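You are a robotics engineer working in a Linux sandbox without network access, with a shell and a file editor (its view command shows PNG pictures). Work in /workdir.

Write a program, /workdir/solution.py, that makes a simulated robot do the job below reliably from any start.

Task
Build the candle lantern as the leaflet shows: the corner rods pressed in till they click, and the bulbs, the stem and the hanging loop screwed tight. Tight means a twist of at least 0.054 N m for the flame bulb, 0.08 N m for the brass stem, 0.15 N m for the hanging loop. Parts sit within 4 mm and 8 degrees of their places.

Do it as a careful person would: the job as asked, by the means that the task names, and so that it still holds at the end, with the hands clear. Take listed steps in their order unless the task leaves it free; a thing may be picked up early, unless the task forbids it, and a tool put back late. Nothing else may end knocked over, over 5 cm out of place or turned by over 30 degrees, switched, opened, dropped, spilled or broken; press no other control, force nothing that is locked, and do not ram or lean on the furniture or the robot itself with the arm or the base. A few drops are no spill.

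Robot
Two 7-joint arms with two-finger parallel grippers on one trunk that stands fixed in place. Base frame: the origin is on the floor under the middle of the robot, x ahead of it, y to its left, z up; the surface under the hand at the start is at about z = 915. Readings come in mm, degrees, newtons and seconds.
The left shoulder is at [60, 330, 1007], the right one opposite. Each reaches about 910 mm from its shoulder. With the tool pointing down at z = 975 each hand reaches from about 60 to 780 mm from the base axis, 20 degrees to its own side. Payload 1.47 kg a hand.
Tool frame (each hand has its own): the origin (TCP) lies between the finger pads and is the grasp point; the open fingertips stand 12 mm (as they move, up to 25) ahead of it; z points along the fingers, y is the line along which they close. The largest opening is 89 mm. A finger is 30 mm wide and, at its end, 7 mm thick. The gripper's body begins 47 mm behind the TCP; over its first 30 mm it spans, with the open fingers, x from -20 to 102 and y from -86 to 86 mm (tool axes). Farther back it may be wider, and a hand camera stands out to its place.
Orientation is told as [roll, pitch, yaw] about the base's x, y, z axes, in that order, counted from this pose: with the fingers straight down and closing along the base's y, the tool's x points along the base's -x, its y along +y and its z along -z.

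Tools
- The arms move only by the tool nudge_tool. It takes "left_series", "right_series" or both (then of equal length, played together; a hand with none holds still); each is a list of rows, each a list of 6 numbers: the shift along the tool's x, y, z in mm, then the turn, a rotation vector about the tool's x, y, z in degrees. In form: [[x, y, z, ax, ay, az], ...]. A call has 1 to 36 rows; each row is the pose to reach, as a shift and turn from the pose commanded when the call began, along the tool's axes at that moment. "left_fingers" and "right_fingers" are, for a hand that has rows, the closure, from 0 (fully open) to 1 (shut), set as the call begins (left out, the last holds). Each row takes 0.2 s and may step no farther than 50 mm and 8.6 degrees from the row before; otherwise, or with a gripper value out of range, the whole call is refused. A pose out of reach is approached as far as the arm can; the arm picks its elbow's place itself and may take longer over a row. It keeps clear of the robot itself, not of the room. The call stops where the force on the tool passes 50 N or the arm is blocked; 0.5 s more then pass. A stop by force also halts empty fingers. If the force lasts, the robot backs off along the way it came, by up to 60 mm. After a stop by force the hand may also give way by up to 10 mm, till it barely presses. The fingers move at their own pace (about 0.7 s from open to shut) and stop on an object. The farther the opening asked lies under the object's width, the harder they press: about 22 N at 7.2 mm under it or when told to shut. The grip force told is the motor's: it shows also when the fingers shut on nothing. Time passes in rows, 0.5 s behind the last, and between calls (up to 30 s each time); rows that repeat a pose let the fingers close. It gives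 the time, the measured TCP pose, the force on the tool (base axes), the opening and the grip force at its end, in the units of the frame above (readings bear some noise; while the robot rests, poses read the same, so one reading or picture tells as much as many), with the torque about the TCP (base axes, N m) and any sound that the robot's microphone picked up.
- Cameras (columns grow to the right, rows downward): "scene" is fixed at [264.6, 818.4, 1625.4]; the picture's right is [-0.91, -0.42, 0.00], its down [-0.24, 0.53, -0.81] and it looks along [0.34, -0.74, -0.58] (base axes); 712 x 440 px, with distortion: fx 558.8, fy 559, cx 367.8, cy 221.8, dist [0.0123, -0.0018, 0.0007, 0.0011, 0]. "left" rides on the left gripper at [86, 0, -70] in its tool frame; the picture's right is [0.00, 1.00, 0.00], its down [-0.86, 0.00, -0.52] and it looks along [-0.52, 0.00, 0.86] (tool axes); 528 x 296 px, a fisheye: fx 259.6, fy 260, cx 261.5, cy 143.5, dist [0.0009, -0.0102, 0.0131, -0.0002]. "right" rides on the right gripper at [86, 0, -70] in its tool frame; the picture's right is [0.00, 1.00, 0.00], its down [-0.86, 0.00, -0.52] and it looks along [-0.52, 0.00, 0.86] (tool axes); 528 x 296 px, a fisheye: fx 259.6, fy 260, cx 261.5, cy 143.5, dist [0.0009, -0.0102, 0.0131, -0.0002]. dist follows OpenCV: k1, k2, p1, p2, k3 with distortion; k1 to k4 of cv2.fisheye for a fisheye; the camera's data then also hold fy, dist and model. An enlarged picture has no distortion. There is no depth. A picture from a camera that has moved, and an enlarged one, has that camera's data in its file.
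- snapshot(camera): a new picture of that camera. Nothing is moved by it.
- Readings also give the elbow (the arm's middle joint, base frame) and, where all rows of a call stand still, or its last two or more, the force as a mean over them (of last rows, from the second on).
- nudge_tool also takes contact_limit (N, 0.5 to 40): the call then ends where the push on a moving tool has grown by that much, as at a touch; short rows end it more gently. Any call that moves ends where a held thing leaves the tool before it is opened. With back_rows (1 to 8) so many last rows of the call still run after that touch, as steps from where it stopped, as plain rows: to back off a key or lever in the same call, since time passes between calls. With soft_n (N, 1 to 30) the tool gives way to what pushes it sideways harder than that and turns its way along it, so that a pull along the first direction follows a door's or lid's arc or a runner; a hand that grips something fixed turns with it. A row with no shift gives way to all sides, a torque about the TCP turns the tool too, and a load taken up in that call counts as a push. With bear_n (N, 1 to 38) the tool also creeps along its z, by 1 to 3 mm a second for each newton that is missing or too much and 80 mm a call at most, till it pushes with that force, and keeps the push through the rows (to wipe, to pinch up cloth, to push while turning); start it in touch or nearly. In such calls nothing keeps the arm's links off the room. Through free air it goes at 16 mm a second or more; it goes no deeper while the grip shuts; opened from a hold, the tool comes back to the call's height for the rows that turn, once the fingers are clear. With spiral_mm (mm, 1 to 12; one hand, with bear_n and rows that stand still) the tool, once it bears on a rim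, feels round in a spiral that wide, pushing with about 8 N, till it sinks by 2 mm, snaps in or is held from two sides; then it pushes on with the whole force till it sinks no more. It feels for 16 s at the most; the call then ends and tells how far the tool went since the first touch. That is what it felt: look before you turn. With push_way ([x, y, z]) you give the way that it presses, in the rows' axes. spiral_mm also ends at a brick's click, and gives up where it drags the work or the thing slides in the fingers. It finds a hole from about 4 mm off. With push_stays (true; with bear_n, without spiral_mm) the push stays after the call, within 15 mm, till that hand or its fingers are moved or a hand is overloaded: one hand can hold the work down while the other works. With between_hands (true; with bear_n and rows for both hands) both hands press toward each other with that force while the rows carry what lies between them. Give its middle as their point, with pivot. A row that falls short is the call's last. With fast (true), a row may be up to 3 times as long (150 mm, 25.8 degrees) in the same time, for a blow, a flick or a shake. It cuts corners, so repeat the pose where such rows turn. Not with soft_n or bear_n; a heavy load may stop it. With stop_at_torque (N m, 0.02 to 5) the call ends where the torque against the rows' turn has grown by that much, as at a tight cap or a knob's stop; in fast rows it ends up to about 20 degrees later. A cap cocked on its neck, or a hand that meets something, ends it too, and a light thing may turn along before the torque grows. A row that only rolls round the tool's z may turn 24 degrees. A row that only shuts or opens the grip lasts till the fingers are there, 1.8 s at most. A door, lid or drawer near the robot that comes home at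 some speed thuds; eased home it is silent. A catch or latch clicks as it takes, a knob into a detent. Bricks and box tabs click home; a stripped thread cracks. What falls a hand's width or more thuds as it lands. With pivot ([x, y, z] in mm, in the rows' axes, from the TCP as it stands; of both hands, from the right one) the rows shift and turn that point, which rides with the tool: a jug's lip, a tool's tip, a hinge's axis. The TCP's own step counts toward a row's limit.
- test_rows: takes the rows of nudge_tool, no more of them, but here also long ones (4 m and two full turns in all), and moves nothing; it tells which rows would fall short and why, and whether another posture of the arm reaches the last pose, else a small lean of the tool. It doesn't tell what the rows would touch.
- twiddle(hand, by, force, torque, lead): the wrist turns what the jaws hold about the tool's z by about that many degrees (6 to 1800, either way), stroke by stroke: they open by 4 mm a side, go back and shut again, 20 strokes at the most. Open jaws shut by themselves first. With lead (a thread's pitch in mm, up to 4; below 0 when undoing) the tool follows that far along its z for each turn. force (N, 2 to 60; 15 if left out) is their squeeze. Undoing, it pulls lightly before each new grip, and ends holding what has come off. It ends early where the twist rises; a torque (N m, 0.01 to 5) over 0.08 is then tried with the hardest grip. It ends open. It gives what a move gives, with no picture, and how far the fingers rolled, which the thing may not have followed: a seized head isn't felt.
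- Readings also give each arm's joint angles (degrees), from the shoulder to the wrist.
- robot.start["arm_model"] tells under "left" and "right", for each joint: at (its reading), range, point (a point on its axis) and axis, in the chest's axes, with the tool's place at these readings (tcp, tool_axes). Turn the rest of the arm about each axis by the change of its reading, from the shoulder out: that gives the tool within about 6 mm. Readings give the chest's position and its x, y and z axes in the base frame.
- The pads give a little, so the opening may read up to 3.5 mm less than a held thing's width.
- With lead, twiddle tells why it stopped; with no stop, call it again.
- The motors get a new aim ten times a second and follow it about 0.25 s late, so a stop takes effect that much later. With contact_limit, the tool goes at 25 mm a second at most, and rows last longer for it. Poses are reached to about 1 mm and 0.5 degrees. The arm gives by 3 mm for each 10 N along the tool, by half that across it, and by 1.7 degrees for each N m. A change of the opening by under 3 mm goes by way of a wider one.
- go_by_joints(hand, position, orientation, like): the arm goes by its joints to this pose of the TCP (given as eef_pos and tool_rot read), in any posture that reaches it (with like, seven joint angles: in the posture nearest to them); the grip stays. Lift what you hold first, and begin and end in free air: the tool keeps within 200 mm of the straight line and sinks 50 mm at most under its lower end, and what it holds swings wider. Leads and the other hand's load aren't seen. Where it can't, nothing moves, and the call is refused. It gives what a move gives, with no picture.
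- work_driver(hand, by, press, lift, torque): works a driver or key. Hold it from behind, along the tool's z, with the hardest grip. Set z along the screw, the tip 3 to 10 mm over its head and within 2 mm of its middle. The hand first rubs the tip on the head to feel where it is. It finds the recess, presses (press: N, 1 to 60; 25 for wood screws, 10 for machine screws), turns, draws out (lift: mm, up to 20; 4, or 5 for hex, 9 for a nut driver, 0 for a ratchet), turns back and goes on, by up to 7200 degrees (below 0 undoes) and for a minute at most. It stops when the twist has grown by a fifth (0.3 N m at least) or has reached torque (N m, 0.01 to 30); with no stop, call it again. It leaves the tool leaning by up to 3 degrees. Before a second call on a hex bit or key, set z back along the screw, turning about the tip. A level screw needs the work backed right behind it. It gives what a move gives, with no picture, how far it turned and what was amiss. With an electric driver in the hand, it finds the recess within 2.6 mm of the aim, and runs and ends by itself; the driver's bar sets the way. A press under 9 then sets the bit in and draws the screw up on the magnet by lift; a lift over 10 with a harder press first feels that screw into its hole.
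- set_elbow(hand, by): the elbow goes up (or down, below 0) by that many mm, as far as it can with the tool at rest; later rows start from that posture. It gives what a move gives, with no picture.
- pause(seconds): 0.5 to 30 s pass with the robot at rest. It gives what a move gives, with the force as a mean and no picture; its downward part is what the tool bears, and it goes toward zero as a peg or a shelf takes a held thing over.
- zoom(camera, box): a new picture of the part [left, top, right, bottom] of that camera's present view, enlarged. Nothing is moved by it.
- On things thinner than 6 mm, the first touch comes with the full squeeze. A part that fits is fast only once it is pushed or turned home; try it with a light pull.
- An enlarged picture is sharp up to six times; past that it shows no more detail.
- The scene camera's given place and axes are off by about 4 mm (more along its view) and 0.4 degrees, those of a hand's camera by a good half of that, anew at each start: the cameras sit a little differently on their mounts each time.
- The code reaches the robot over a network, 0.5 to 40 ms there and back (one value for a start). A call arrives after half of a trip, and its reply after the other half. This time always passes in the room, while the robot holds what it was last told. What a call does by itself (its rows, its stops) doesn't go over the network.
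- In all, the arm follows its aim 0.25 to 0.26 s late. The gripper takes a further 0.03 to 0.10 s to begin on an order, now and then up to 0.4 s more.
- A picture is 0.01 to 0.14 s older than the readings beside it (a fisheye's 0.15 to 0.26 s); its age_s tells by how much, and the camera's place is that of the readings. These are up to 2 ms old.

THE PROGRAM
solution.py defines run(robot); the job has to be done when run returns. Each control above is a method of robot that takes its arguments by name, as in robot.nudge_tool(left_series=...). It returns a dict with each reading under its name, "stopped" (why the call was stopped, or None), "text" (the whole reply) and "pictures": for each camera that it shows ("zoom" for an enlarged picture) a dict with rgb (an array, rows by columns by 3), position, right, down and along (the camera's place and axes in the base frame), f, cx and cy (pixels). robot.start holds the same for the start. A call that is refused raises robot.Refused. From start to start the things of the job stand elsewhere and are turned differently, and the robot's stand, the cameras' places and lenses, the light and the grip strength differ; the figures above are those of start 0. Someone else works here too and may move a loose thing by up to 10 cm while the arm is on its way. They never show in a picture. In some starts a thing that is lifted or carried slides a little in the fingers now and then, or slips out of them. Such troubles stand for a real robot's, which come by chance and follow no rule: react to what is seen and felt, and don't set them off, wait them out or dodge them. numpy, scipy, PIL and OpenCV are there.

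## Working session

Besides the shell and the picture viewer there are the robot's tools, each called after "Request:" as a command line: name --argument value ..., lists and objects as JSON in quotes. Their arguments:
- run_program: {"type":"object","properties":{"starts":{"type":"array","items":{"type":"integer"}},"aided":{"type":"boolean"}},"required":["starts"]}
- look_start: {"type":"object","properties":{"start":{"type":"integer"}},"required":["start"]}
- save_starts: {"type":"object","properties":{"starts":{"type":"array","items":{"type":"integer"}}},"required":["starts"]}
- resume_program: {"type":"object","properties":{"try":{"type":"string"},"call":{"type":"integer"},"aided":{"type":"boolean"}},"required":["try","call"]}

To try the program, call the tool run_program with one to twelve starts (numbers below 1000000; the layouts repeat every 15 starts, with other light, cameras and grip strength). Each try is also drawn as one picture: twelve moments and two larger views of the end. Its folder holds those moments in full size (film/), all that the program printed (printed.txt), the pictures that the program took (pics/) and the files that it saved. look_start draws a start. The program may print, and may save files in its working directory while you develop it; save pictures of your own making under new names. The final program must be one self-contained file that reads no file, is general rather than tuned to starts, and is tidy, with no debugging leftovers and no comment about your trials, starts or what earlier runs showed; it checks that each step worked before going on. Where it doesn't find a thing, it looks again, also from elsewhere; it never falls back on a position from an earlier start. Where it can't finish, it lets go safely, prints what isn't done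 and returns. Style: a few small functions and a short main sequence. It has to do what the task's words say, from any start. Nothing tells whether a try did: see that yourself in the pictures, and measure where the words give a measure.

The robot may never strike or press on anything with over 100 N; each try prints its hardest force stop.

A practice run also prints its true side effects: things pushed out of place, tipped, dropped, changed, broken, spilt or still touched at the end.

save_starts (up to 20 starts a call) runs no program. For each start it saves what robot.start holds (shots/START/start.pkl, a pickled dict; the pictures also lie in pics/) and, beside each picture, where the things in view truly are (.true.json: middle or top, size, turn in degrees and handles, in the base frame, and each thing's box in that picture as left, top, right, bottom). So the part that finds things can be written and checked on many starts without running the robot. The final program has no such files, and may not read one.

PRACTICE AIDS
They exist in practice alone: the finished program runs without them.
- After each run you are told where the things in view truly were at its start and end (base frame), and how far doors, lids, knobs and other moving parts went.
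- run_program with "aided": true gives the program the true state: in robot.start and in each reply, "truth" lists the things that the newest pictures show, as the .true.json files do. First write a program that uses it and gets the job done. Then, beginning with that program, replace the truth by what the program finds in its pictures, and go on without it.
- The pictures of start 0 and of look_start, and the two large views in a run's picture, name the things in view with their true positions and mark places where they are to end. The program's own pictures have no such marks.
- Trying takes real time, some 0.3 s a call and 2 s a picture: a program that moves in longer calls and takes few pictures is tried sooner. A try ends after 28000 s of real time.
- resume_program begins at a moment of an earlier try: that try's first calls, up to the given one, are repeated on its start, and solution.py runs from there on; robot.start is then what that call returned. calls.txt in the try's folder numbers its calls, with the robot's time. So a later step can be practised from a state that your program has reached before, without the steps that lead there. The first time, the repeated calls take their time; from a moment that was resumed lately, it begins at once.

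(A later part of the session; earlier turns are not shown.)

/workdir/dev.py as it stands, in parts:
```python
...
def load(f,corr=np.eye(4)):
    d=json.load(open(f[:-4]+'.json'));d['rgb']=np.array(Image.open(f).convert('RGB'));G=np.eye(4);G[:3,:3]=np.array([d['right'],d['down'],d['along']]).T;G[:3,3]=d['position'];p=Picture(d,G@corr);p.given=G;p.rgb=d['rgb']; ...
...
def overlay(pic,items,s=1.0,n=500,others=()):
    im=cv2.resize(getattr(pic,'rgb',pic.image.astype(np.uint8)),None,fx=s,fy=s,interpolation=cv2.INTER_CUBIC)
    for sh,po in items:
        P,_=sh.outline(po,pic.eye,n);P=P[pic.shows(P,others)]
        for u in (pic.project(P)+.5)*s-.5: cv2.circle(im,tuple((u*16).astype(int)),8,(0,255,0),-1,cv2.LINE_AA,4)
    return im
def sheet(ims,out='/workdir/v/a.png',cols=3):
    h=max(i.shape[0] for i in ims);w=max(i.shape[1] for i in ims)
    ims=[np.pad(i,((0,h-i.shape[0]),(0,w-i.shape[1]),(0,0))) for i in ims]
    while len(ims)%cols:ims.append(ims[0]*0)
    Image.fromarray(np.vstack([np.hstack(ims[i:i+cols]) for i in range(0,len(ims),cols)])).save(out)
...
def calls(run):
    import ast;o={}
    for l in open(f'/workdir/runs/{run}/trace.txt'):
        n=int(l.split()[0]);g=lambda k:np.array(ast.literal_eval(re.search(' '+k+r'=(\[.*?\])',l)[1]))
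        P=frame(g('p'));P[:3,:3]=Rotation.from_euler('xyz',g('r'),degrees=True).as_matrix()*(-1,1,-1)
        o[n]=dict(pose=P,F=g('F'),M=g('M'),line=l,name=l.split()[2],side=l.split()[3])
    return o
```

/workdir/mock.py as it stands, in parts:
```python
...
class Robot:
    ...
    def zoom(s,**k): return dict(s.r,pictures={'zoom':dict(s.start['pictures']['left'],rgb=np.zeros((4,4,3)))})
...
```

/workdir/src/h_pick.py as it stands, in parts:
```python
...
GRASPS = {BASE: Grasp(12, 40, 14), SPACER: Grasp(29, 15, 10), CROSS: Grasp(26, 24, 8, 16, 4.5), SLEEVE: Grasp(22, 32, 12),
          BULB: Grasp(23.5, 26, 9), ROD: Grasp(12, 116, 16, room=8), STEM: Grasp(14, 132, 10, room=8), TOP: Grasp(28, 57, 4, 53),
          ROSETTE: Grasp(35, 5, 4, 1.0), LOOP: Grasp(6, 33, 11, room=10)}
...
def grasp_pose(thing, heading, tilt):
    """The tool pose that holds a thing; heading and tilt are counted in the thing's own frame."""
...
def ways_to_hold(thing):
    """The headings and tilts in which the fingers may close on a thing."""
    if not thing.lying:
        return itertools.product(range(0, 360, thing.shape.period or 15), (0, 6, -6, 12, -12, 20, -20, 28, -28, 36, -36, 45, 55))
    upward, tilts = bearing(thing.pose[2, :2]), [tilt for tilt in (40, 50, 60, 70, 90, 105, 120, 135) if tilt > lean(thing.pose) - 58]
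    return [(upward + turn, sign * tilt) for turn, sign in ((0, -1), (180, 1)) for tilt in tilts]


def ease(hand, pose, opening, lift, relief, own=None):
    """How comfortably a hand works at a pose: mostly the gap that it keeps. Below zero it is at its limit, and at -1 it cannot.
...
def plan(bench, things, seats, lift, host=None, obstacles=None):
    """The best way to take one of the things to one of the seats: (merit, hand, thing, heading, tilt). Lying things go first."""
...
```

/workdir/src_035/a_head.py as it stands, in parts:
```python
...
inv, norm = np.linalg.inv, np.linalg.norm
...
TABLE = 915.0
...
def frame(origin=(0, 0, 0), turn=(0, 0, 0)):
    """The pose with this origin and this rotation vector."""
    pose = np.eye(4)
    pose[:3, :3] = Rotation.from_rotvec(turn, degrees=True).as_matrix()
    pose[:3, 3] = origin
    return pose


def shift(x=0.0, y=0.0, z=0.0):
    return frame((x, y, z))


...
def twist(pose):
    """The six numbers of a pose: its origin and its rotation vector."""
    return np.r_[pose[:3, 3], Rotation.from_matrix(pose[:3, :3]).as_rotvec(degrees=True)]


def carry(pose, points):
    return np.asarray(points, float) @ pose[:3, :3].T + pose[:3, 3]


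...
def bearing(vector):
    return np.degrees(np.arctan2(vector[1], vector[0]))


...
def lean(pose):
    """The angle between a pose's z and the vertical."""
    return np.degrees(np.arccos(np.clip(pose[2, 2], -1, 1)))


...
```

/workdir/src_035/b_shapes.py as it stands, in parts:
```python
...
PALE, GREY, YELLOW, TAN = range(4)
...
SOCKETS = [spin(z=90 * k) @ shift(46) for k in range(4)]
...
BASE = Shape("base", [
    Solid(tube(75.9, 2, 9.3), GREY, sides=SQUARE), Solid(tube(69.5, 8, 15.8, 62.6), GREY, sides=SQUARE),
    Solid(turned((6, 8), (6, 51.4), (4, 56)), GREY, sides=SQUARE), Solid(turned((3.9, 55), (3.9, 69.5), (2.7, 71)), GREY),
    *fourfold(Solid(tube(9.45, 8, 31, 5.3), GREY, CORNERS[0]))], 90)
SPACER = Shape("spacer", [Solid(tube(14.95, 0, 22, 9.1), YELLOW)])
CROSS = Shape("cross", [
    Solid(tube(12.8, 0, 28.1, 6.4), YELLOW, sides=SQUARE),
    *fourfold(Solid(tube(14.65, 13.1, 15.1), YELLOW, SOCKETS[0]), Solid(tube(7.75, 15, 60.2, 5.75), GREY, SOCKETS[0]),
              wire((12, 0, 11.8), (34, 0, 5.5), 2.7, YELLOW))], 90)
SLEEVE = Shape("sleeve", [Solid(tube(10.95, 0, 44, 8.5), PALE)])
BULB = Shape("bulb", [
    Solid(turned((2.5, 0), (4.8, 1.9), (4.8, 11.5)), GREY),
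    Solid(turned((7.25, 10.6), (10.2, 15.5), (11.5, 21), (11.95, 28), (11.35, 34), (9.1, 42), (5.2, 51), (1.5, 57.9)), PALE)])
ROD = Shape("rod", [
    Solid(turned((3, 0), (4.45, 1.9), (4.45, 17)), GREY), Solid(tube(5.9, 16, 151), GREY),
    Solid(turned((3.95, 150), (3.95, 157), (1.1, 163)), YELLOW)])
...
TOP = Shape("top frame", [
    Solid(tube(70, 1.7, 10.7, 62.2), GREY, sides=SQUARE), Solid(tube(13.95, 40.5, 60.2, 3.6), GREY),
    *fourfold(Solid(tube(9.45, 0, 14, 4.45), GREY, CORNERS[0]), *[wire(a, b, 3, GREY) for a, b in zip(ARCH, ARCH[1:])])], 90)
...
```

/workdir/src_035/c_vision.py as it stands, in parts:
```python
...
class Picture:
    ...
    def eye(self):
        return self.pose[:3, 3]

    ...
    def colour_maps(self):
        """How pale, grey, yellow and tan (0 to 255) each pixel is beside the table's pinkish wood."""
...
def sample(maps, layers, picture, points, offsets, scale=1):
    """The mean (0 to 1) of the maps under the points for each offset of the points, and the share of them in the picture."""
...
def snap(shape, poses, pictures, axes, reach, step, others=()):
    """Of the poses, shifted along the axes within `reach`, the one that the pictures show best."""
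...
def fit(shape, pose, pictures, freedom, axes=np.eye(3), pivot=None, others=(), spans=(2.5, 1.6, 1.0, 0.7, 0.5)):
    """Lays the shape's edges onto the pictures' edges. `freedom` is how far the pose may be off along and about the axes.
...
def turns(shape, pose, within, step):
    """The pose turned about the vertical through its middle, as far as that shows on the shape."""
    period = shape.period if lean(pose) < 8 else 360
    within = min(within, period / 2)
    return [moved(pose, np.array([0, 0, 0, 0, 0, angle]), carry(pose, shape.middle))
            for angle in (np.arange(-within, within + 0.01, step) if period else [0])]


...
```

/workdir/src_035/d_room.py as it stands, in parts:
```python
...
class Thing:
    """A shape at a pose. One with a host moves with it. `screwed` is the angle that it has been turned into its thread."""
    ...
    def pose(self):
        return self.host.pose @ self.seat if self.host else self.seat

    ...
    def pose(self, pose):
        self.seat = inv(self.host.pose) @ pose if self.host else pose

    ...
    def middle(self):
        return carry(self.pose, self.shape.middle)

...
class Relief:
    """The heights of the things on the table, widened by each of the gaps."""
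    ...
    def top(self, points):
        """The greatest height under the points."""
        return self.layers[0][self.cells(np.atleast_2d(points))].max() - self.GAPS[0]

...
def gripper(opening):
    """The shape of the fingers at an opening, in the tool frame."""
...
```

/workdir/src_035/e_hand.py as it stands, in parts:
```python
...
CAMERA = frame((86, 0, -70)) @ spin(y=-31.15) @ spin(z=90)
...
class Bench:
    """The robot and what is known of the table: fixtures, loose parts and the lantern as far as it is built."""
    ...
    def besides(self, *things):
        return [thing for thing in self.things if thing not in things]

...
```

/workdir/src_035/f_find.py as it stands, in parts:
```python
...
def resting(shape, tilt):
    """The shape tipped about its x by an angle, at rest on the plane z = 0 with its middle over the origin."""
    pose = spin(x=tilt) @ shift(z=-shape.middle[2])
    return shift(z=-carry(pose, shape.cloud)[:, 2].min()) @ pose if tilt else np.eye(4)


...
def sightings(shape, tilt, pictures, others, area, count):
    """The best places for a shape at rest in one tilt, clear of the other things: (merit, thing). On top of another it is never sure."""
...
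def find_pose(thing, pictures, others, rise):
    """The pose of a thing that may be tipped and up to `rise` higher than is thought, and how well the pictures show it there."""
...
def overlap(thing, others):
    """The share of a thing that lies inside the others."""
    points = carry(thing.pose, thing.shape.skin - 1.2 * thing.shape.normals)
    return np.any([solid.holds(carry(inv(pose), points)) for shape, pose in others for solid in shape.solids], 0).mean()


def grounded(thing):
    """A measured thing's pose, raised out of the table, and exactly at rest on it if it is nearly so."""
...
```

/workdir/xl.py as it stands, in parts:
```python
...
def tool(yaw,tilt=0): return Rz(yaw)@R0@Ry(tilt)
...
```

```bash
cd /workdir; md5sum solution.py; wc -l runs/035_start136/calls.txt; ls runs/035_start136/film; ls runs/035_start136/pics | wc -l; awk '{print $1,$2,$4}' runs/035_start136/calls.txt | sed -n 470,640p | tr '\n' ';'
```

```text
b3533264628e2665f1c9b0127768ee61  solution.py
1837 runs/035_start136/calls.txt
00_0s.png
01_50s.png
02_99s.png
03_250s.png
04_389s.png
05_862s.png
06_1209s.png
07_1501s.png
08_1852s.png
09_2537s.png
10_3122s.png
11_3754s.png
856
470 1011.5 nudge_tool;471 1013.6 nudge_tool;472 1014.8 nudge_tool;473 1014.8 zoom;474 1032.7 nudge_tool;475 1035.3 nudge_tool;476 1036.5 nudge_tool;477 1036.5 zoom;478 1038.2 nudge_tool;479 1039.4 nudge_tool;480 1039.4 zoom;481 1041.4 nudge_tool;482 1042.5 go_by_joints;483 1043.7 nudge_tool;484 1043.7 zoom;485 1045.8 nudge_tool;486 1047.7 nudge_tool;487 1047.7 zoom;488 1050.0 nudge_tool;489 1052.2 nudge_tool;490 1053.3 nudge_tool;491 1053.3 zoom;492 1056.1 nudge_tool;493 1058.0 nudge_tool;494 1058.0 zoom;495 1059.9 nudge_tool;496 1061.9 nudge_tool;497 1063.0 nudge_tool;498 1063.0 zoom;499 1065.5 nudge_tool;500 1067.4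 nudge_tool;501 1067.4 zoom;502 1070.2 nudge_tool;503 1073.1 nudge_tool;504 1074.2 nudge_tool;505 1077.0 nudge_tool;506 1078.4 go_by_joints;507 1079.6 nudge_tool;508 1079.6 zoom;509 1081.9 nudge_tool;510 1083.8 nudge_tool;511 1083.8 zoom;512 1085.6 nudge_tool;513 1086.8 nudge_tool;514 1086.8 zoom;515 1089.1 nudge_tool;516 1091.1 go_by_joints;517 1092.3 nudge_tool;518 1092.3 zoom;519 1094.3 nudge_tool;520 1096.2 nudge_tool;521 1097.3 nudge_tool;522 1097.4 zoom;523 1099.4 nudge_tool;524 1101.0 go_by_joints;525 1102.2 nudge_tool;526 1102.2 zoom;527 1104.2 nudge_tool;528 1106.1 nudge_tool;529 1107.2 nudge_tool;530 1107.3 zoom;531 1109.4 nudge_tool;532 1111.3 nudge_tool;533 1111.3 zoom;534 1133.0 nudge_tool;535 1135.0 go_by_joints;536 1136.1 nudge_tool;537 1136.2 zoom;538 1138.2 nudge_tool;539 1139.3 go_by_joints;540 1141.2 nudge_tool;541 1142.4 nudge_tool;542 1142.4 zoom;543 1148.8 nudge_tool;544 1150.7 nudge_tool;545 1151.9 go_by_joints;546 1153.0 nudge_tool;547 1153.0 zoom;548 1155.0 nudge_tool;549 1157.0 nudge_tool;550 1158.1 nudge_tool;551 1158.1 zoom;552 1164.7 nudge_tool;553 1166.6 nudge_tool;554 1167.7 nudge_tool;555 1167.7 zoom;556 1169.7 nudge_tool;557 1171.7 nudge_tool;558 1172.8 nudge_tool;559 1172.8 zoom;560 1179.1 nudge_tool;561 1180.2 nudge_tool;562 1183.2 nudge_tool;563 1184.3 go_by_joints;564 1185.4 nudge_tool;565 1185.5 zoom;566 1187.5 nudge_tool;567 1189.4 nudge_tool;568 1190.5 nudge_tool;569 1190.5 zoom;570 1198.8 nudge_tool;571 1201.0 nudge_tool;572 1202.8 nudge_tool;573 1205.4 nudge_tool;574 1207.5 nudge_tool;575 1209.3 nudge_tool;576 1209.4 zoom;577 1211.4 nudge_tool;578 1213.3 nudge_tool;579 1214.4 nudge_tool;580 1214.5 zoom;581 1221.7 nudge_tool;582 1222.8 nudge_tool;583 1222.8 zoom;584 1224.8 nudge_tool;585 1226.8 nudge_tool;586 1227.9 nudge_tool;587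 1227.9 zoom;588 1233.5 nudge_tool;589 1236.9 nudge_tool;590 1238.0 nudge_tool;591 1241.3 nudge_tool;592 1242.5 go_by_joints;593 1244.4 nudge_tool;594 1244.4 zoom;595 1246.7 nudge_tool;596 1249.1 nudge_tool;597 1250.2 nudge_tool;598 1250.2 zoom;599 1252.4 nudge_tool;600 1254.7 nudge_tool;601 1255.8 nudge_tool;602 1255.8 zoom;603 1258.2 nudge_tool;604 1260.5 nudge_tool;605 1261.6 nudge_tool;606 1261.6 zoom;607 1267.7 nudge_tool;608 1271.0 nudge_tool;609 1272.1 nudge_tool;610 1272.1 zoom;611 1274.2 nudge_tool;612 1276.1 nudge_tool;613 1277.2 nudge_tool;614 1277.2 zoom;615 1284.9 nudge_tool;616 1286.0 nudge_tool;617 1286.1 zoom;618 1288.3 nudge_tool;619 1290.7 nudge_tool;620 1292.0 nudge_tool;621 1292.0 zoom;622 1308.8 nudge_tool;623 1310.9 nudge_tool;624 1312.0 nudge_tool;625 1312.1 zoom;626 1314.3 nudge_tool;627 1316.4 nudge_tool;628 1317.4 go_by_joints;629 1318.7 nudge_tool;630 1318.8 zoom;631 1334.2 nudge_tool;632 1336.8 nudge_tool;633 1337.9 nudge_tool;634 1337.9 zoom;635 1339.9 nudge_tool;636 1341.9 nudge_tool;637 1343.0 nudge_tool;638 1343.0 zoom;639 1350.9 nudge_tool;640 1352.0 nudge_tool;
```

View /workdir/runs/035_start136/film.png

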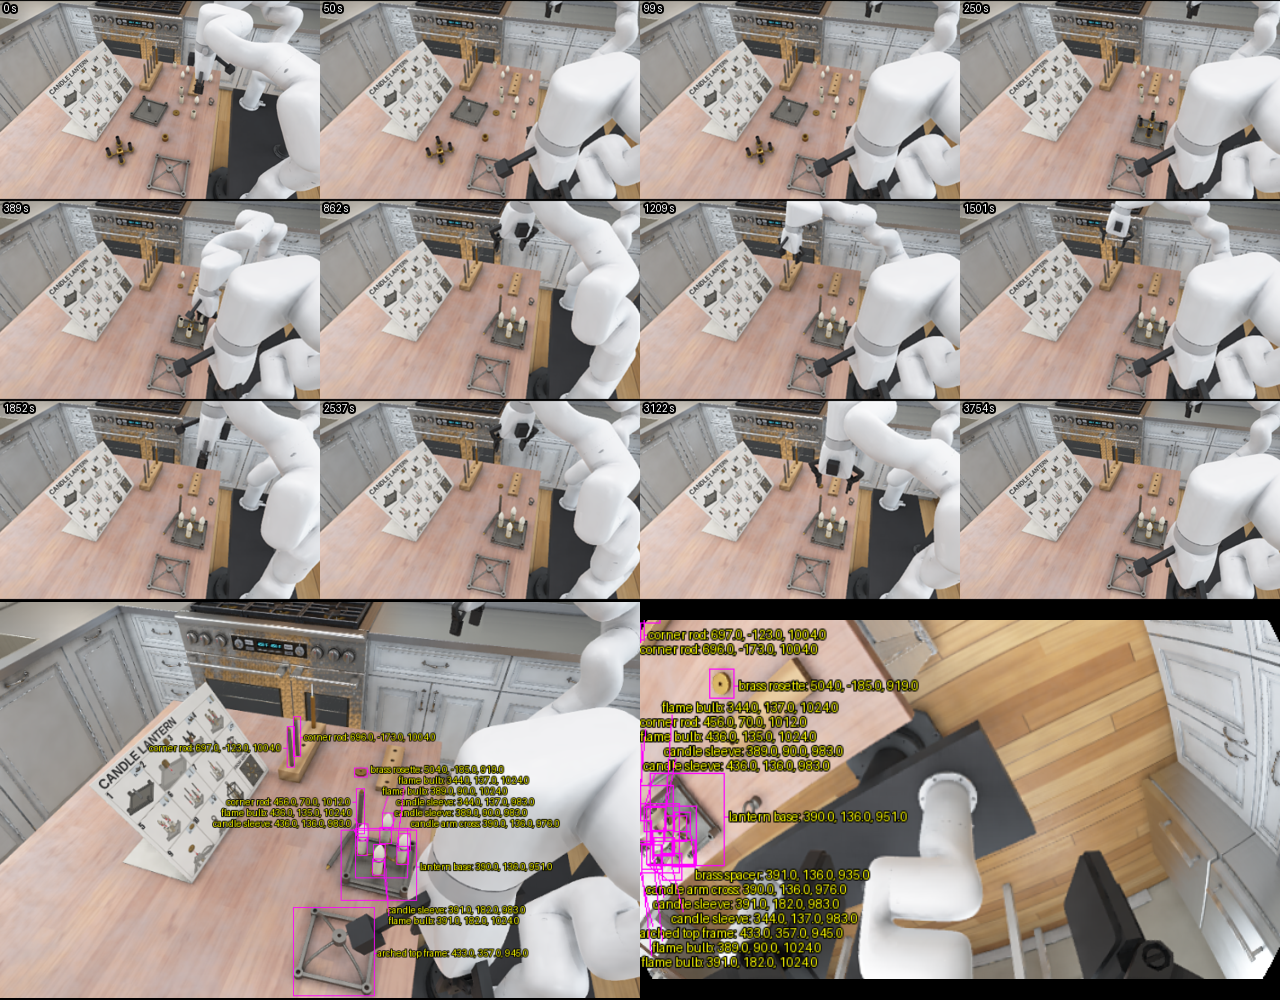

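```bash
cd /workdir; ls runs/035_start136/pics | grep zoom.png | sort -n | sed -n '88,135p' | tr '\n' ' '; awk '{print $1,$2,$4}' runs/035_start136/calls.txt | sed -n 385,470p | tr '\n' ';'; cat runs/035_start136/pics/$(ls runs/035_start136/pics | grep zoom.json | sort -n | sed -n 100p); python3 - <<'E'
from dev import *
fs=sorted(glob.glob('runs/035_start136/pics/*zoom.png'),key=lambda f:int(os.path.basename(f).split('_')[0]))
zc=[int(l.split()[0]) for l in open('runs/035_start136/calls.txt') if 'zoom' in l];print(len(fs),len(zc))
ims=[]
for f,n in zip(fs,zc):
    if 405<n<480:
        im=np.array(Image.open(f).convert('RGB'));im=cv2.resize(im,None,fx=310/max(im.shape),fy=310/max(im.shape),interpolation=cv2.INTER_AREA);cv2.putText(im,str(n),(4,18),0,.6,(255,0,0),2);ims.append(im)
sheet(ims,cols=5)
E
```

```text
494_zoom.png 499_zoom.png 503_zoom.png 507_zoom.png 511_zoom.png 515_zoom.png 519_zoom.png 524_zoom.png 527_zoom.png 531_zoom.png 534_zoom.png 538_zoom.png 541_zoom.png 545_zoom.png 548_zoom.png 555_zoom.png 558_zoom.png 561_zoom.png 566_zoom.png 570_zoom.png 574_zoom.png 578_zoom.png 581_zoom.png 585_zoom.png 590_zoom.png 596_zoom.png 600_zoom.png 604_zoom.png 608_zoom.png 614_zoom.png 618_zoom.png 626_zoom.png 630_zoom.png 633_zoom.png 637_zoom.png 644_zoom.png 648_zoom.png 652_zoom.png 656_zoom.png 660_zoom.png 665_zoom.png 668_zoom.png 672_zoom.png 676_zoom.png 681_zoom.png 685_zoom.png 690_zoom.png 693_zoom.png 385 819.4 nudge_tool;386 820.1 nudge_tool;387 821.5 nudge_tool;388 822.8 nudge_tool;389 825.5 nudge_tool;390 827.4 nudge_tool;391 828.7 nudge_tool;392 830.0 nudge_tool;393 832.5 nudge_tool;394 834.5 nudge_tool;395 836.0 go_by_joints;396 837.1 nudge_tool;397 840.1 nudge_tool;398 842.0 go_by_joints;399 843.2 nudge_tool;400 843.2 zoom;401 845.4 nudge_tool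;402 847.5 nudge_tool;403 848.7 nudge_tool;404 848.7 zoom;405 851.2 nudge_tool;406 852.3 go_by_joints;407 854.5 nudge_tool;408 855.6 nudge_tool;409 855.6 zoom;410 862.0 nudge_tool;411 865.3 nudge_tool;412 866.4 nudge_tool;413 866.4 zoom;414 868.5 nudge_tool;415 870.4 nudge_tool;416 871.5 nudge_tool;417 871.5 zoom;418 877.7 nudge_tool;419 879.6 nudge_tool;420 880.7 nudge_tool;421 880.8 zoom;422 882.8 nudge_tool;423 884.7 nudge_tool;424 885.8 nudge_tool;425 885.8 zoom;426 892.8 nudge_tool;427 894.9 nudge_tool;428 896.0 nudge_tool;429 896.1 zoom;430 898.5 nudge_tool;431 900.6 nudge_tool;432 901.8 nudge_tool;433 901.8 zoom;434 916.8 nudge_tool;435 918.9 nudge_tool;436 920.0 nudge_tool;437 920.0 zoom;438 922.2 nudge_tool;439 924.2 nudge_tool;440 925.3 nudge_tool;441 925.3 zoom;442 939.5 nudge_tool;443 941.8 nudge_tool;444 942.9 nudge_tool;445 943.0 zoom;446 945.6 nudge_tool;447 947.7 nudge_tool;448 948.8 nudge_tool;449 948.8 zoom;450 966.0 nudge_tool;451 968.1 nudge_tool;452 969.3 nudge_tool;453 969.3 zoom;454 971.5 nudge_tool;455 973.8 nudge_tool;456 975.4 nudge_tool;457 975.4 zoom;458 983.9 nudge_tool;459 986.2 nudge_tool;460 987.3 nudge_tool;461 987.3 zoom;462 989.7 nudge_tool;463 992.0 nudge_tool;464 993.1 nudge_tool;465 993.1 zoom;466 1005.4 nudge_tool;467 1008.1 nudge_tool;468 1009.2 nudge_tool;469 1009.3 zoom;470 1011.5 nudge_tool;{"position": [726.4, 296.5, 1323.7], "right": [-0.4158, -0.9094, 0.0006], "down": [-0.9092, 0.4157, 0.021], "along": [-0.0193, 0.0083, -0.9998], "f": 433.4, "cx": 266.2, "cy": 263.8, "age_s": 0.211}425 425
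```

View /workdir/v/a.png

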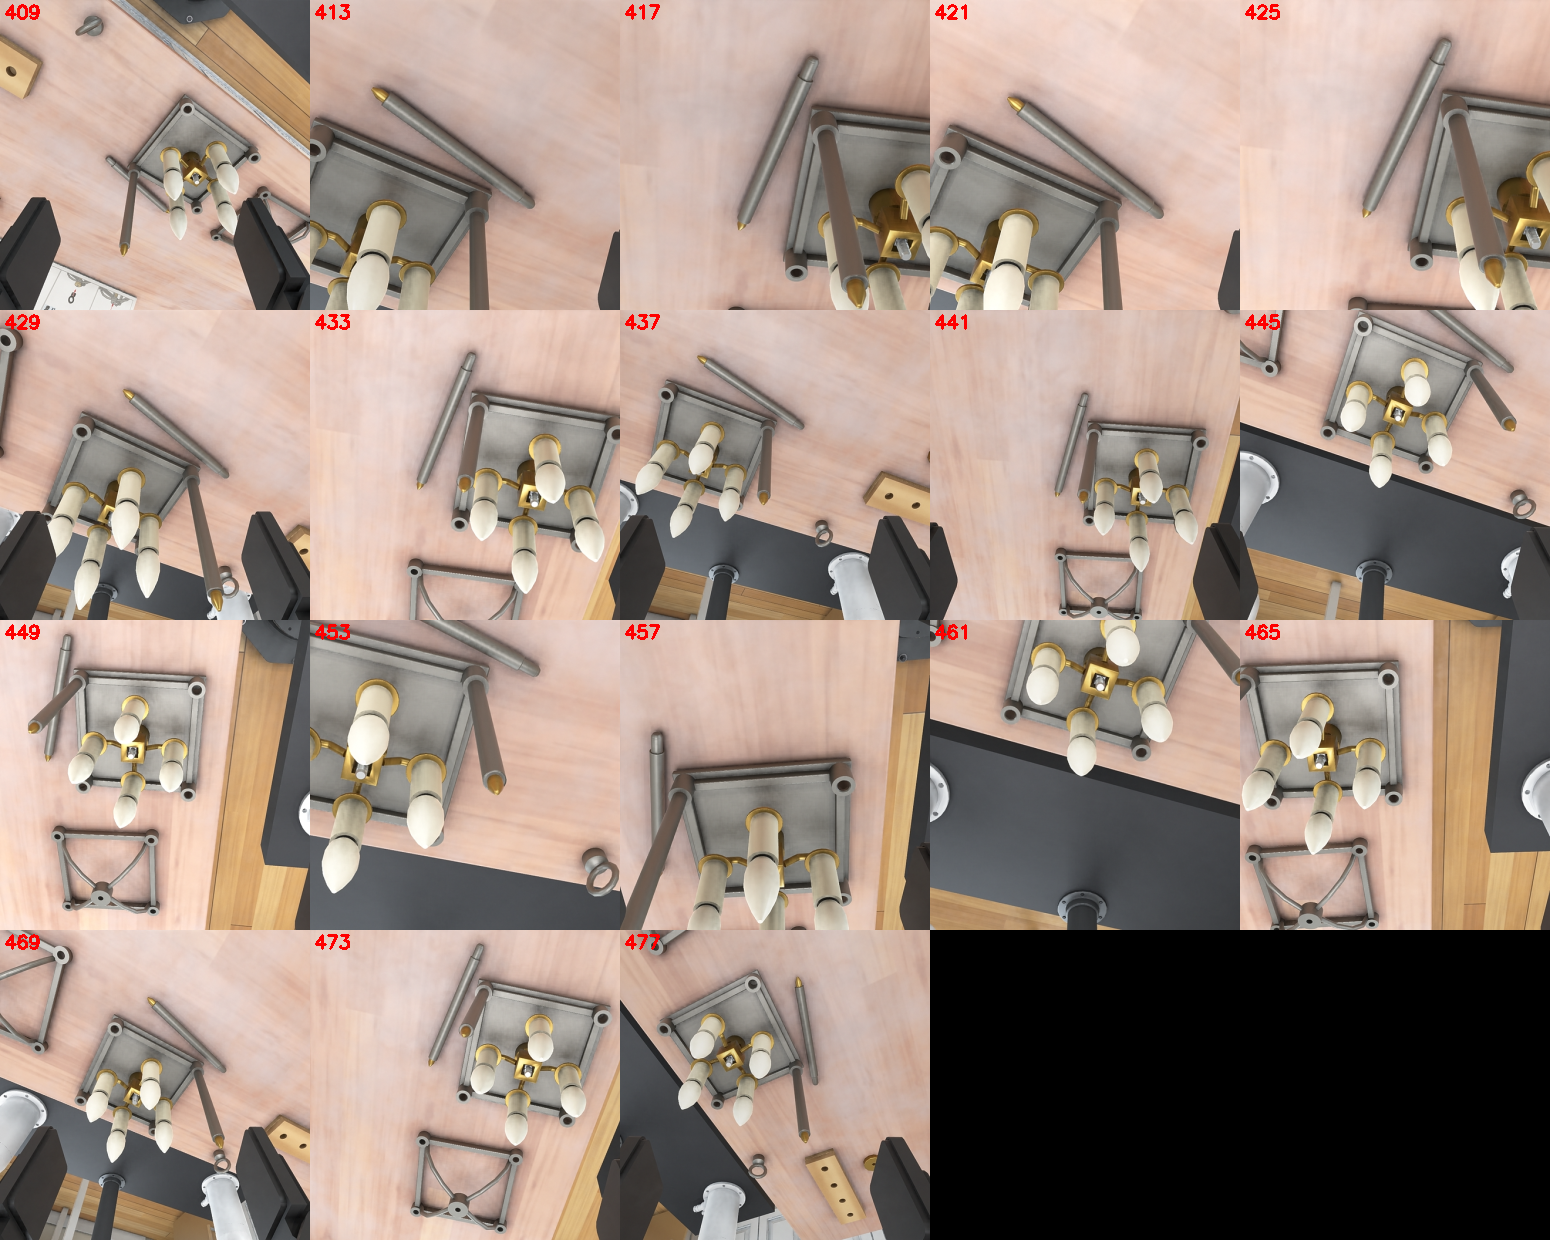

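```bash
cd /workdir; cat > r136.py <<'E'
from dev import *
RUN='035_start136'
fs=sorted(glob.glob(f'runs/{RUN}/pics/*zoom.png'),key=lambda f:int(os.path.basename(f).split('_')[0]))
zc=[int(l.split()[0]) for l in open(f'runs/{RUN}/calls.txt') if 'zoom' in l];F=dict(zip(zc,fs))
def cam(n):
    p=load(F[n]);p.pose=CAMERA
    s=snap(Fingertips,[np.eye(4)],[p],np.eye(3),7.7,.7);s,sh=fit(Fingertips,s,[p],(3,3,3,.1,.1,.1),spans=(1.6,1,.7,.5));return inv(s)@CAMERA
CAM={'left':cam(1),'right':cam(2)}
def pic(n,side):
    p=load(F[n]);tool=p.given@inv(CAMERA);p.pose=tool@CAM[side];p.blockers=[(gripper(89),tool)];return p
base=Thing(BASE,frame((390,136,TABLE),(0,0,90)));cross=Thing(CROSS,base.pose@shift(z=31),base)
others=[base,cross,Thing(SPACER,base.pose@shift(z=9)),Thing(ROD,frame((456,70,TABLE+14.7)))]+[Thing(s,cross.pose@k@shift(z=z)) for k in SOCKETS for s,z in((SLEEVE,15),(BULB,49.2))]+[Thing(TOP,frame((433,357,TABLE),(0,0,3)))]
if __name__=='__main__':
  for side in ('left','right'):
    near=[pic(n,side) for n in (400,404,409)]
    seen=[i for t in (0,90) for i in sightings(ROD,t,near,others,np.array([456,140])[:,None]+(-130,130),4)]
    print(side,[(round(m,2),t.middle.round(),round(lean(t.pose)),round(bearing(t.pose[:3,2]))) for m,t in seen])
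    ims=[]
    for m,t in sorted(seen,key=lambda i:-i[0])[:2]:
        rise=np.clip(Relief(others).top(carry(t.pose,t.shape.cloud))-TABLE,20,ROD.radius)
        for ns in ((413,417),(421,425)):
            P=[pic(n,side) for n in ns];pose,share=find_pose(t,P,others,rise);s=Thing(ROD,pose)
            print('  ',round(m,2),rise,s.middle.round(1),round(lean(pose),1),round(bearing(pose[:3,2]),1),'share',round(share,2),'bottom',round(s.bottom-TABLE,1),'ov',overlap(Thing(ROD,grounded(s)),others))
            ims+=[cv2.resize(overlay(p,[(ROD,pose)]),(400,400)) for p in P]
    sheet(ims,f'v/{side}.png',4)
E
time python3 r136.py
```

```text
left [(np.float64(0.95), array([455.,  78., 996.]), 0, 0), (np.float64(0.74), array([383., 166., 996.]), 0, 0), (np.float64(0.68), array([423., 111., 996.]), 0, 0), (np.float64(0.95), array([443.,  64., 996.]), 0, 0), (np.float64(1.21), array([490., 105., 919.]), 90, -103), (np.float64(1.05), array([494., 118., 919.]), 90, -103), (np.float64(0.71), array([391.,  59., 919.]), 90, -7), (np.float64(0.76), array([411.,  58., 922.]), 90, -9)]
   1.21 20.0 [489.9 105.4 916.6] 87.0 -103.0 share 0.45 bottom -7.8 ov 0.0
   1.21 20.0 [488.5 102.6 913.8] 89.8 -103.3 share 0.5 bottom -7.3 ov 0.0
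   1.05 20.0 [490.  104.9 917.6] 86.5 -102.9 share 0.47 bottom -7.2 ov 0.0
   1.05 20.0 [489.5 105.5 916.8] 86.7 -102.9 share 0.44 bottom -7.9 ov 0.0
right [(np.float64(0.73), array([387., 165., 996.]), 0, 0), (np.float64(0.73), array([377., 153., 996.]), 0, 0), (np.float64(0.75), array([372., 143., 996.]), 0, 0), (np.float64(0.72), array([358., 122., 996.]), 0, 0), (np.float64(1.16), array([491., 104., 919.]), 90, -103), (np.float64(0.74), array([395.,  57., 924.]), 90, -173), (np.float64(0.72), array([407.,  58., 923.]), 90, -8), (np.float64(0.63), array([370.,  58., 921.]), 90, -173)]
   1.16 20.0 [495.4 101.4 935.5] 90.5 -103.6 share 0.55 bottom 13.9 ov 0.0
   1.16 20.0 [488.6 106.1 913.9] 84.5 -100.7 share 0.44 bottom -13.2 ov 0.0
   0.75 59.0999755859375 [ 367.1  138.  1011.8] 3.7 148.3 share 0.68 bottom 15.3 ov 0.020491803278688523
   0.75 59.0999755859375 [ 372.4  129.1 1034.1] 2.1 -84.7 share 0.59 bottom 37.6 ov 0.00819672131147541
real	0m35.670s
user	0m35.725s
sys	0m0.107s
```

```bash
cd /workdir; cat > r2.py <<'E'
from r136 import *
ims=[]
for side in ('left','right'):
  print(side,twist(inv(CAMERA)@CAM[side]))
  for hd in (-103,77):
    t=Thing(ROD,frame((490,105,TABLE),(0,0,hd+90))@resting(ROD,90))
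    for ns in ((413,417),(421,425)):
        P=[pic(n,side) for n in ns];pose,share=find_pose(t,P,others,20);s=Thing(ROD,pose)
        print(side,hd,s.middle.round(1),round(lean(pose),1),round(bearing(pose[:3,2]),1),'share',round(share,2),'bottom',round(s.bottom-TABLE,1),[round(fit(ROD,pose,[p],(2,)*6,others=others)[1],2) for p in P],[p.eye.round() for p in P])
        if ns[0]==413 and side=='left': ims+=[cv2.resize(overlay(p,[(ROD,pose),(BASE,base.pose)]),(640,640)) for p in P]
sheet(ims,cols=2)
E
time python3 r2.py
```

```text
left [ 3.72 -0.21 -2.41 -0.01 -0.02 -0.09]
left -103 [490.  104.9 917.8] 86.7 -102.9 share 0.45 bottom -6.8 [np.float32(0.5), np.float32(0.49)] [array([ 632.,  168., 1188.]), array([ 508.,  -75., 1222.])]
left -103 [489.9 104.5 917.9] 85.8 -102.5 share 0.47 bottom -7.8 [np.float32(0.5), np.float32(0.56)] [array([ 632.,  186., 1188.]), array([ 516.,  -62., 1223.])]
left 77 [489.2 101.7 917.5] 92.9 76.9 share 0.5 bottom -6.9 [np.float32(0.53), np.float32(0.51)] [array([ 632.,  168., 1188.]), array([ 508.,  -75., 1222.])]
left 77 [489.6 102.1 919.9] 91.0 76.7 share 0.5 bottom -2.2 [np.float32(0.46), np.float32(0.58)] [array([ 632.,  186., 1188.]), array([ 516.,  -62., 1223.])]
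right [ 0.82 -1.33  2.03 -0.01 -0.   -0.06]
right -103 [490.3 101.  920.9] 82.1 -101.0 share 0.45 bottom -9.4 [np.float32(0.45), np.float32(0.5)] [array([ 629.,  170., 1184.]), array([ 511.,  -74., 1218.])]
right -103 [489.6 104.6 919. ] 84.4 -102.3 share 0.45 bottom -8.2 [np.float32(0.48), np.float32(0.45)] [array([ 630.,  188., 1184.]), array([ 519.,  -60., 1218.])]
right 77 [494.5 102.3 933. ] 98.1 79.4 share 0.41 bottom 2.4 [np.float32(0.58), np.float32(0.39)] [array([ 629.,  170., 1184.]), array([ 511.,  -74., 1218.])]
right 77 [493.2 102.3 929.2] 97.9 79.0 share 0.36 bottom -1.2 [np.float32(0.38), np.float32(0.39)] [array([ 630.,  188., 1184.]), array([ 519.,  -60., 1218.])]
real	0m28.012s
user	0m28.107s
sys	0m0.098s
```

View /workdir/v/a.png

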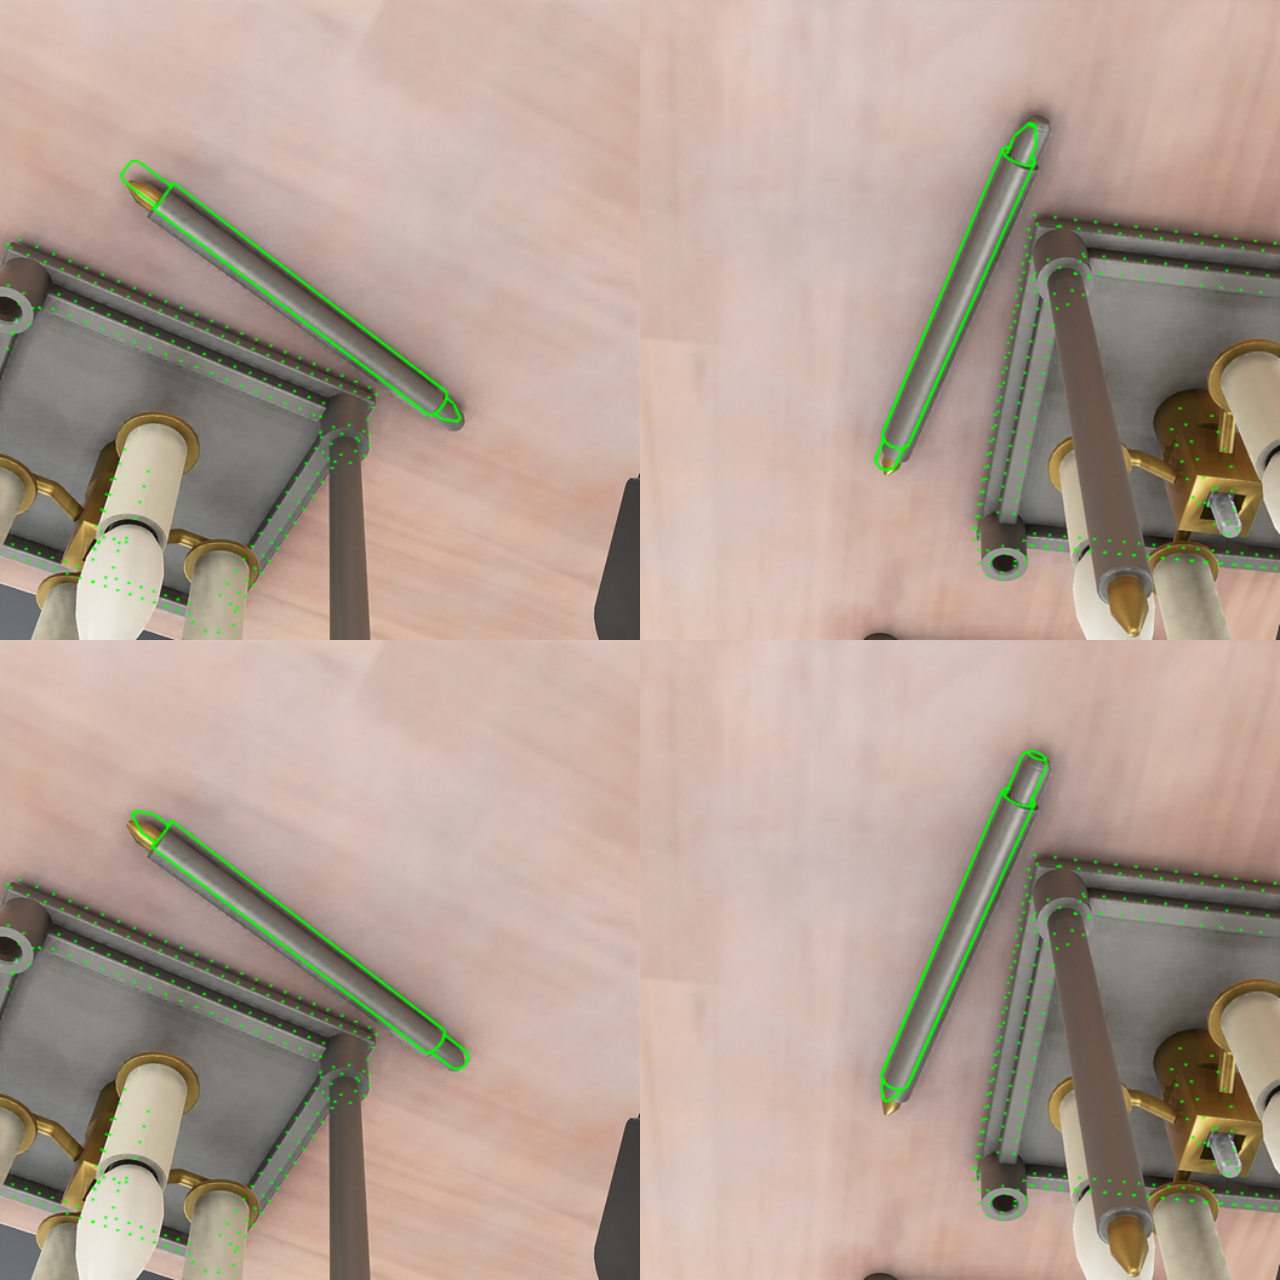

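```bash
cd /workdir; cat > r3.py <<'E'
from r136 import *
ims=[]
for ns in ((413,417),(421,425),(429,433)):
  P=[pic(n,'left') for n in ns]
  for hd in (-103,77):
    t=Thing(ROD,frame((490,105,TABLE),(0,0,hd+90))@resting(ROD,90));t0=time.time()
    a=snap(ROD,turns(ROD,t.pose,6,1),P,np.eye(3)[:2],12,1,others)
    res=[]
    for dz in (0,.7):
        pose,share=fit(ROD,a,P,(3,3,dz,0,0,2),others=others,spans=(1.6,1,.7,.5));res.append(round(float(share),2))
    col=[]
    for p in P:
        face,c=ROD.face(carry(inv(pose),p.eye),400);k=c==YELLOW
        col.append(round(float(sample(p.colour_maps(),c[k],p,carry(pose,face[k]),np.zeros((1,3)))[0][0]),2))
    print(ns,hd,Thing(ROD,a).middle.round(1),Thing(ROD,pose).middle.round(1),round(bearing(pose[:3,2]),1),res,col,round(time.time()-t0,1))
    if hd==77 and ns[0]!=421: ims+=[cv2.resize(overlay(p,[(ROD,pose)]),(560,560)) for p in P]
sheet(ims,cols=2)
class R: start=pickle.load(open('shots/1/start.pkl','rb'))
b=Bench(R);b.lantern=others[:-1];rod=Thing(ROD,pose);b.loose=[others[-1],rod]
print(plan(b,[rod],[frame((480,-100,TABLE),(0,0,a))@resting(ROD,90) for a in range(0,360,45)],45)[::3])
rel=Relief(b.besides(rod)),Relief([rod])
for w in (116,140,83,30,20):
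  GRASPS[ROD].waist=w
  print(w,[(h.side[0],round(hd),t,round(e)) for h in b.hands for hd,t in ways_to_hold(rod) if (e:=ease(h,grasp_pose(rod,hd,t),28,45,*rel))>0])
E
time python3 r3.py; grep -h -E "inspect (rod|stem)" runs/029_*/log.txt runs/030_*/log.txt | cut -c1-140 | awk '/l(8|9)[0-9]\./' | head -20
```

```text
(413, 417) -103 [492.  105.  920.9] [492.6 104.9 920.8] -103.2 [0.45, 0.46] [0.0, 0.0] 0.3
(413, 417) 77 [491.  102.  920.9] [490.5 101.9 920.4] 75.5 [0.39, 0.39] [0.25, 0.33] 0.1
(421, 425) -103 [492.  105.  920.9] [492.6 104.8 921.3] -103.3 [0.46, 0.47] [0.0, 0.0] 0.3
(421, 425) 77 [491.  101.  920.9] [491.7 100.8 921.3] 76.7 [0.44, 0.45] [0.32, 0.33] 0.1
(429, 433) -103 [489.  100.  920.9] [488.9  99.7 920.7] -104.2 [0.46, 0.45] [0.0, 0.0] 0.3
(429, 433) 77 [489.  102.  920.9] [489.2 101.4 920.8] 75.8 [0.53, 0.52] [0.6, 0.29] 0.1
(np.float64(21.468142322441647), np.float64(270.0))
116 [('l', 90, -40, 9), ('l', 90, -50, 9), ('l', 90, -60, 7), ('l', 270, 50, 12), ('l', 270, 60, 9)]
140 [('l', 90, -40, 9), ('l', 90, -50, 15), ('l', 90, -60, 12), ('l', 90, -70, 9), ('l', 270, 50, 9), ('l', 270, 60, 12), ('l', 270, 70, 12)]
83 []
30 []
20 []
378 830s inspect rod <580.9,-18.1,6.3 y-90.0 l90.0> 20 <586.8,-28.5,17.7 y79.0 l90.7> 1
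382 840s inspect rod <580.9,0.5,5.9 y-89.7 l90.0> 20 <587.3,-4.2,16.0 y-100.2 l89.8> 0.91
396 879s inspect rod <584.0,25.1,6.1 y-91.4 l90.0> 20 <590.1,37.3,4.3 y83.3 l90.1> 0.95
409 918s inspect rod <582.7,-63.4,4.1 y-91.7 l90.0> 20 <585.1,-64.9,32.4 y87.7 l101.7> 0.8
422 954s inspect rod <576.5,14.6,3.8 y-91.8 l90.0> 20 <586.9,0.3,34.0 y86.1 l93.0> 0.81
426 963s inspect rod <575.9,-14.4,3.3 y-91.9 l90.0> 20 <575.5,-21.2,13.8 y159.5 l90.2> 0.41
462 1026s inspect rod <574.6,-54.3,3.3 y-91.8 l90.0> 20 <583.1,-54.7,0.3 y72.3 l90.1> 0.92
518 1134s inspect rod <575.7,63.3,2.0 y-89.9 l90.0> 20 <582.8,51.0,25.1 y121.8 l90.4> 0.84
524 1146s inspect rod <577.2,48.7,5.3 y-91.8 l90.0> 20 <584.9,45.2,5.9 y-99.1 l88.7> 0.78
530 1158s inspect rod <577.1,26.9,4.4 y-92.0 l90.0> 20 <585.3,33.4,29.6 y85.3 l95.9> 0.49
593 1268s inspect rod <446.1,-13.2,3.4 y26.8 l90.0> 20 <445.8,-13.4,5.8 y130.1 l90.9> 0.69
608 1305s inspect rod <451.9,-10.3,3.7 y26.8 l90.0> 20 <448.1,-12.4,4.9 y118.2 l90.2> 0.71
621 1340s inspect rod <446.8,-12.8,3.6 y26.7 l90.0> 20 <446.3,-12.8,5.3 y-73.3 l90.5> 0.71
636 1377s inspect rod <451.5,-10.1,4.1 y26.9 l90.0> 20 <452.1,-10.3,6.1 y131.6 l90.8> 0.63
649 1412s inspect rod <459.7,-6.9,3.5 y27.3 l90.0> 20 <454.5,-8.7,4.1 y122.5 l90.4> 0.71
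663 1451s inspect rod <448.5,3.2,13.9 y-90.1 l90.0> 20 <453.8,6.0,15.9 y-0.3 l90.0> 0.49
667 1461s inspect rod <578.5,8.5,15.3 y-91.5 l90.0> 20 <588.4,22.2,35.1 y-70.3 l89.9> 0.77
685 1501s inspect rod <595.6,64.2,4.6 y-150.8 l90.0> 20 <594.4,62.9,5.1 y-68.4 l89.9> 0.7
488 958s inspect stem <440.7,-230.4,1.3 y-88.8 l90.0> 20 <450.5,-219.5,19.4 y88.4 l98.0> 0.46
504 1002s inspect rod <416.2,111.9,3.7 y-92.9 l90.0> 20 <417.1,114.8,2.9 y-96.4 l89.4> 0.68
real	0m2.953s
user	0m3.005s
sys	0m0.144s
```

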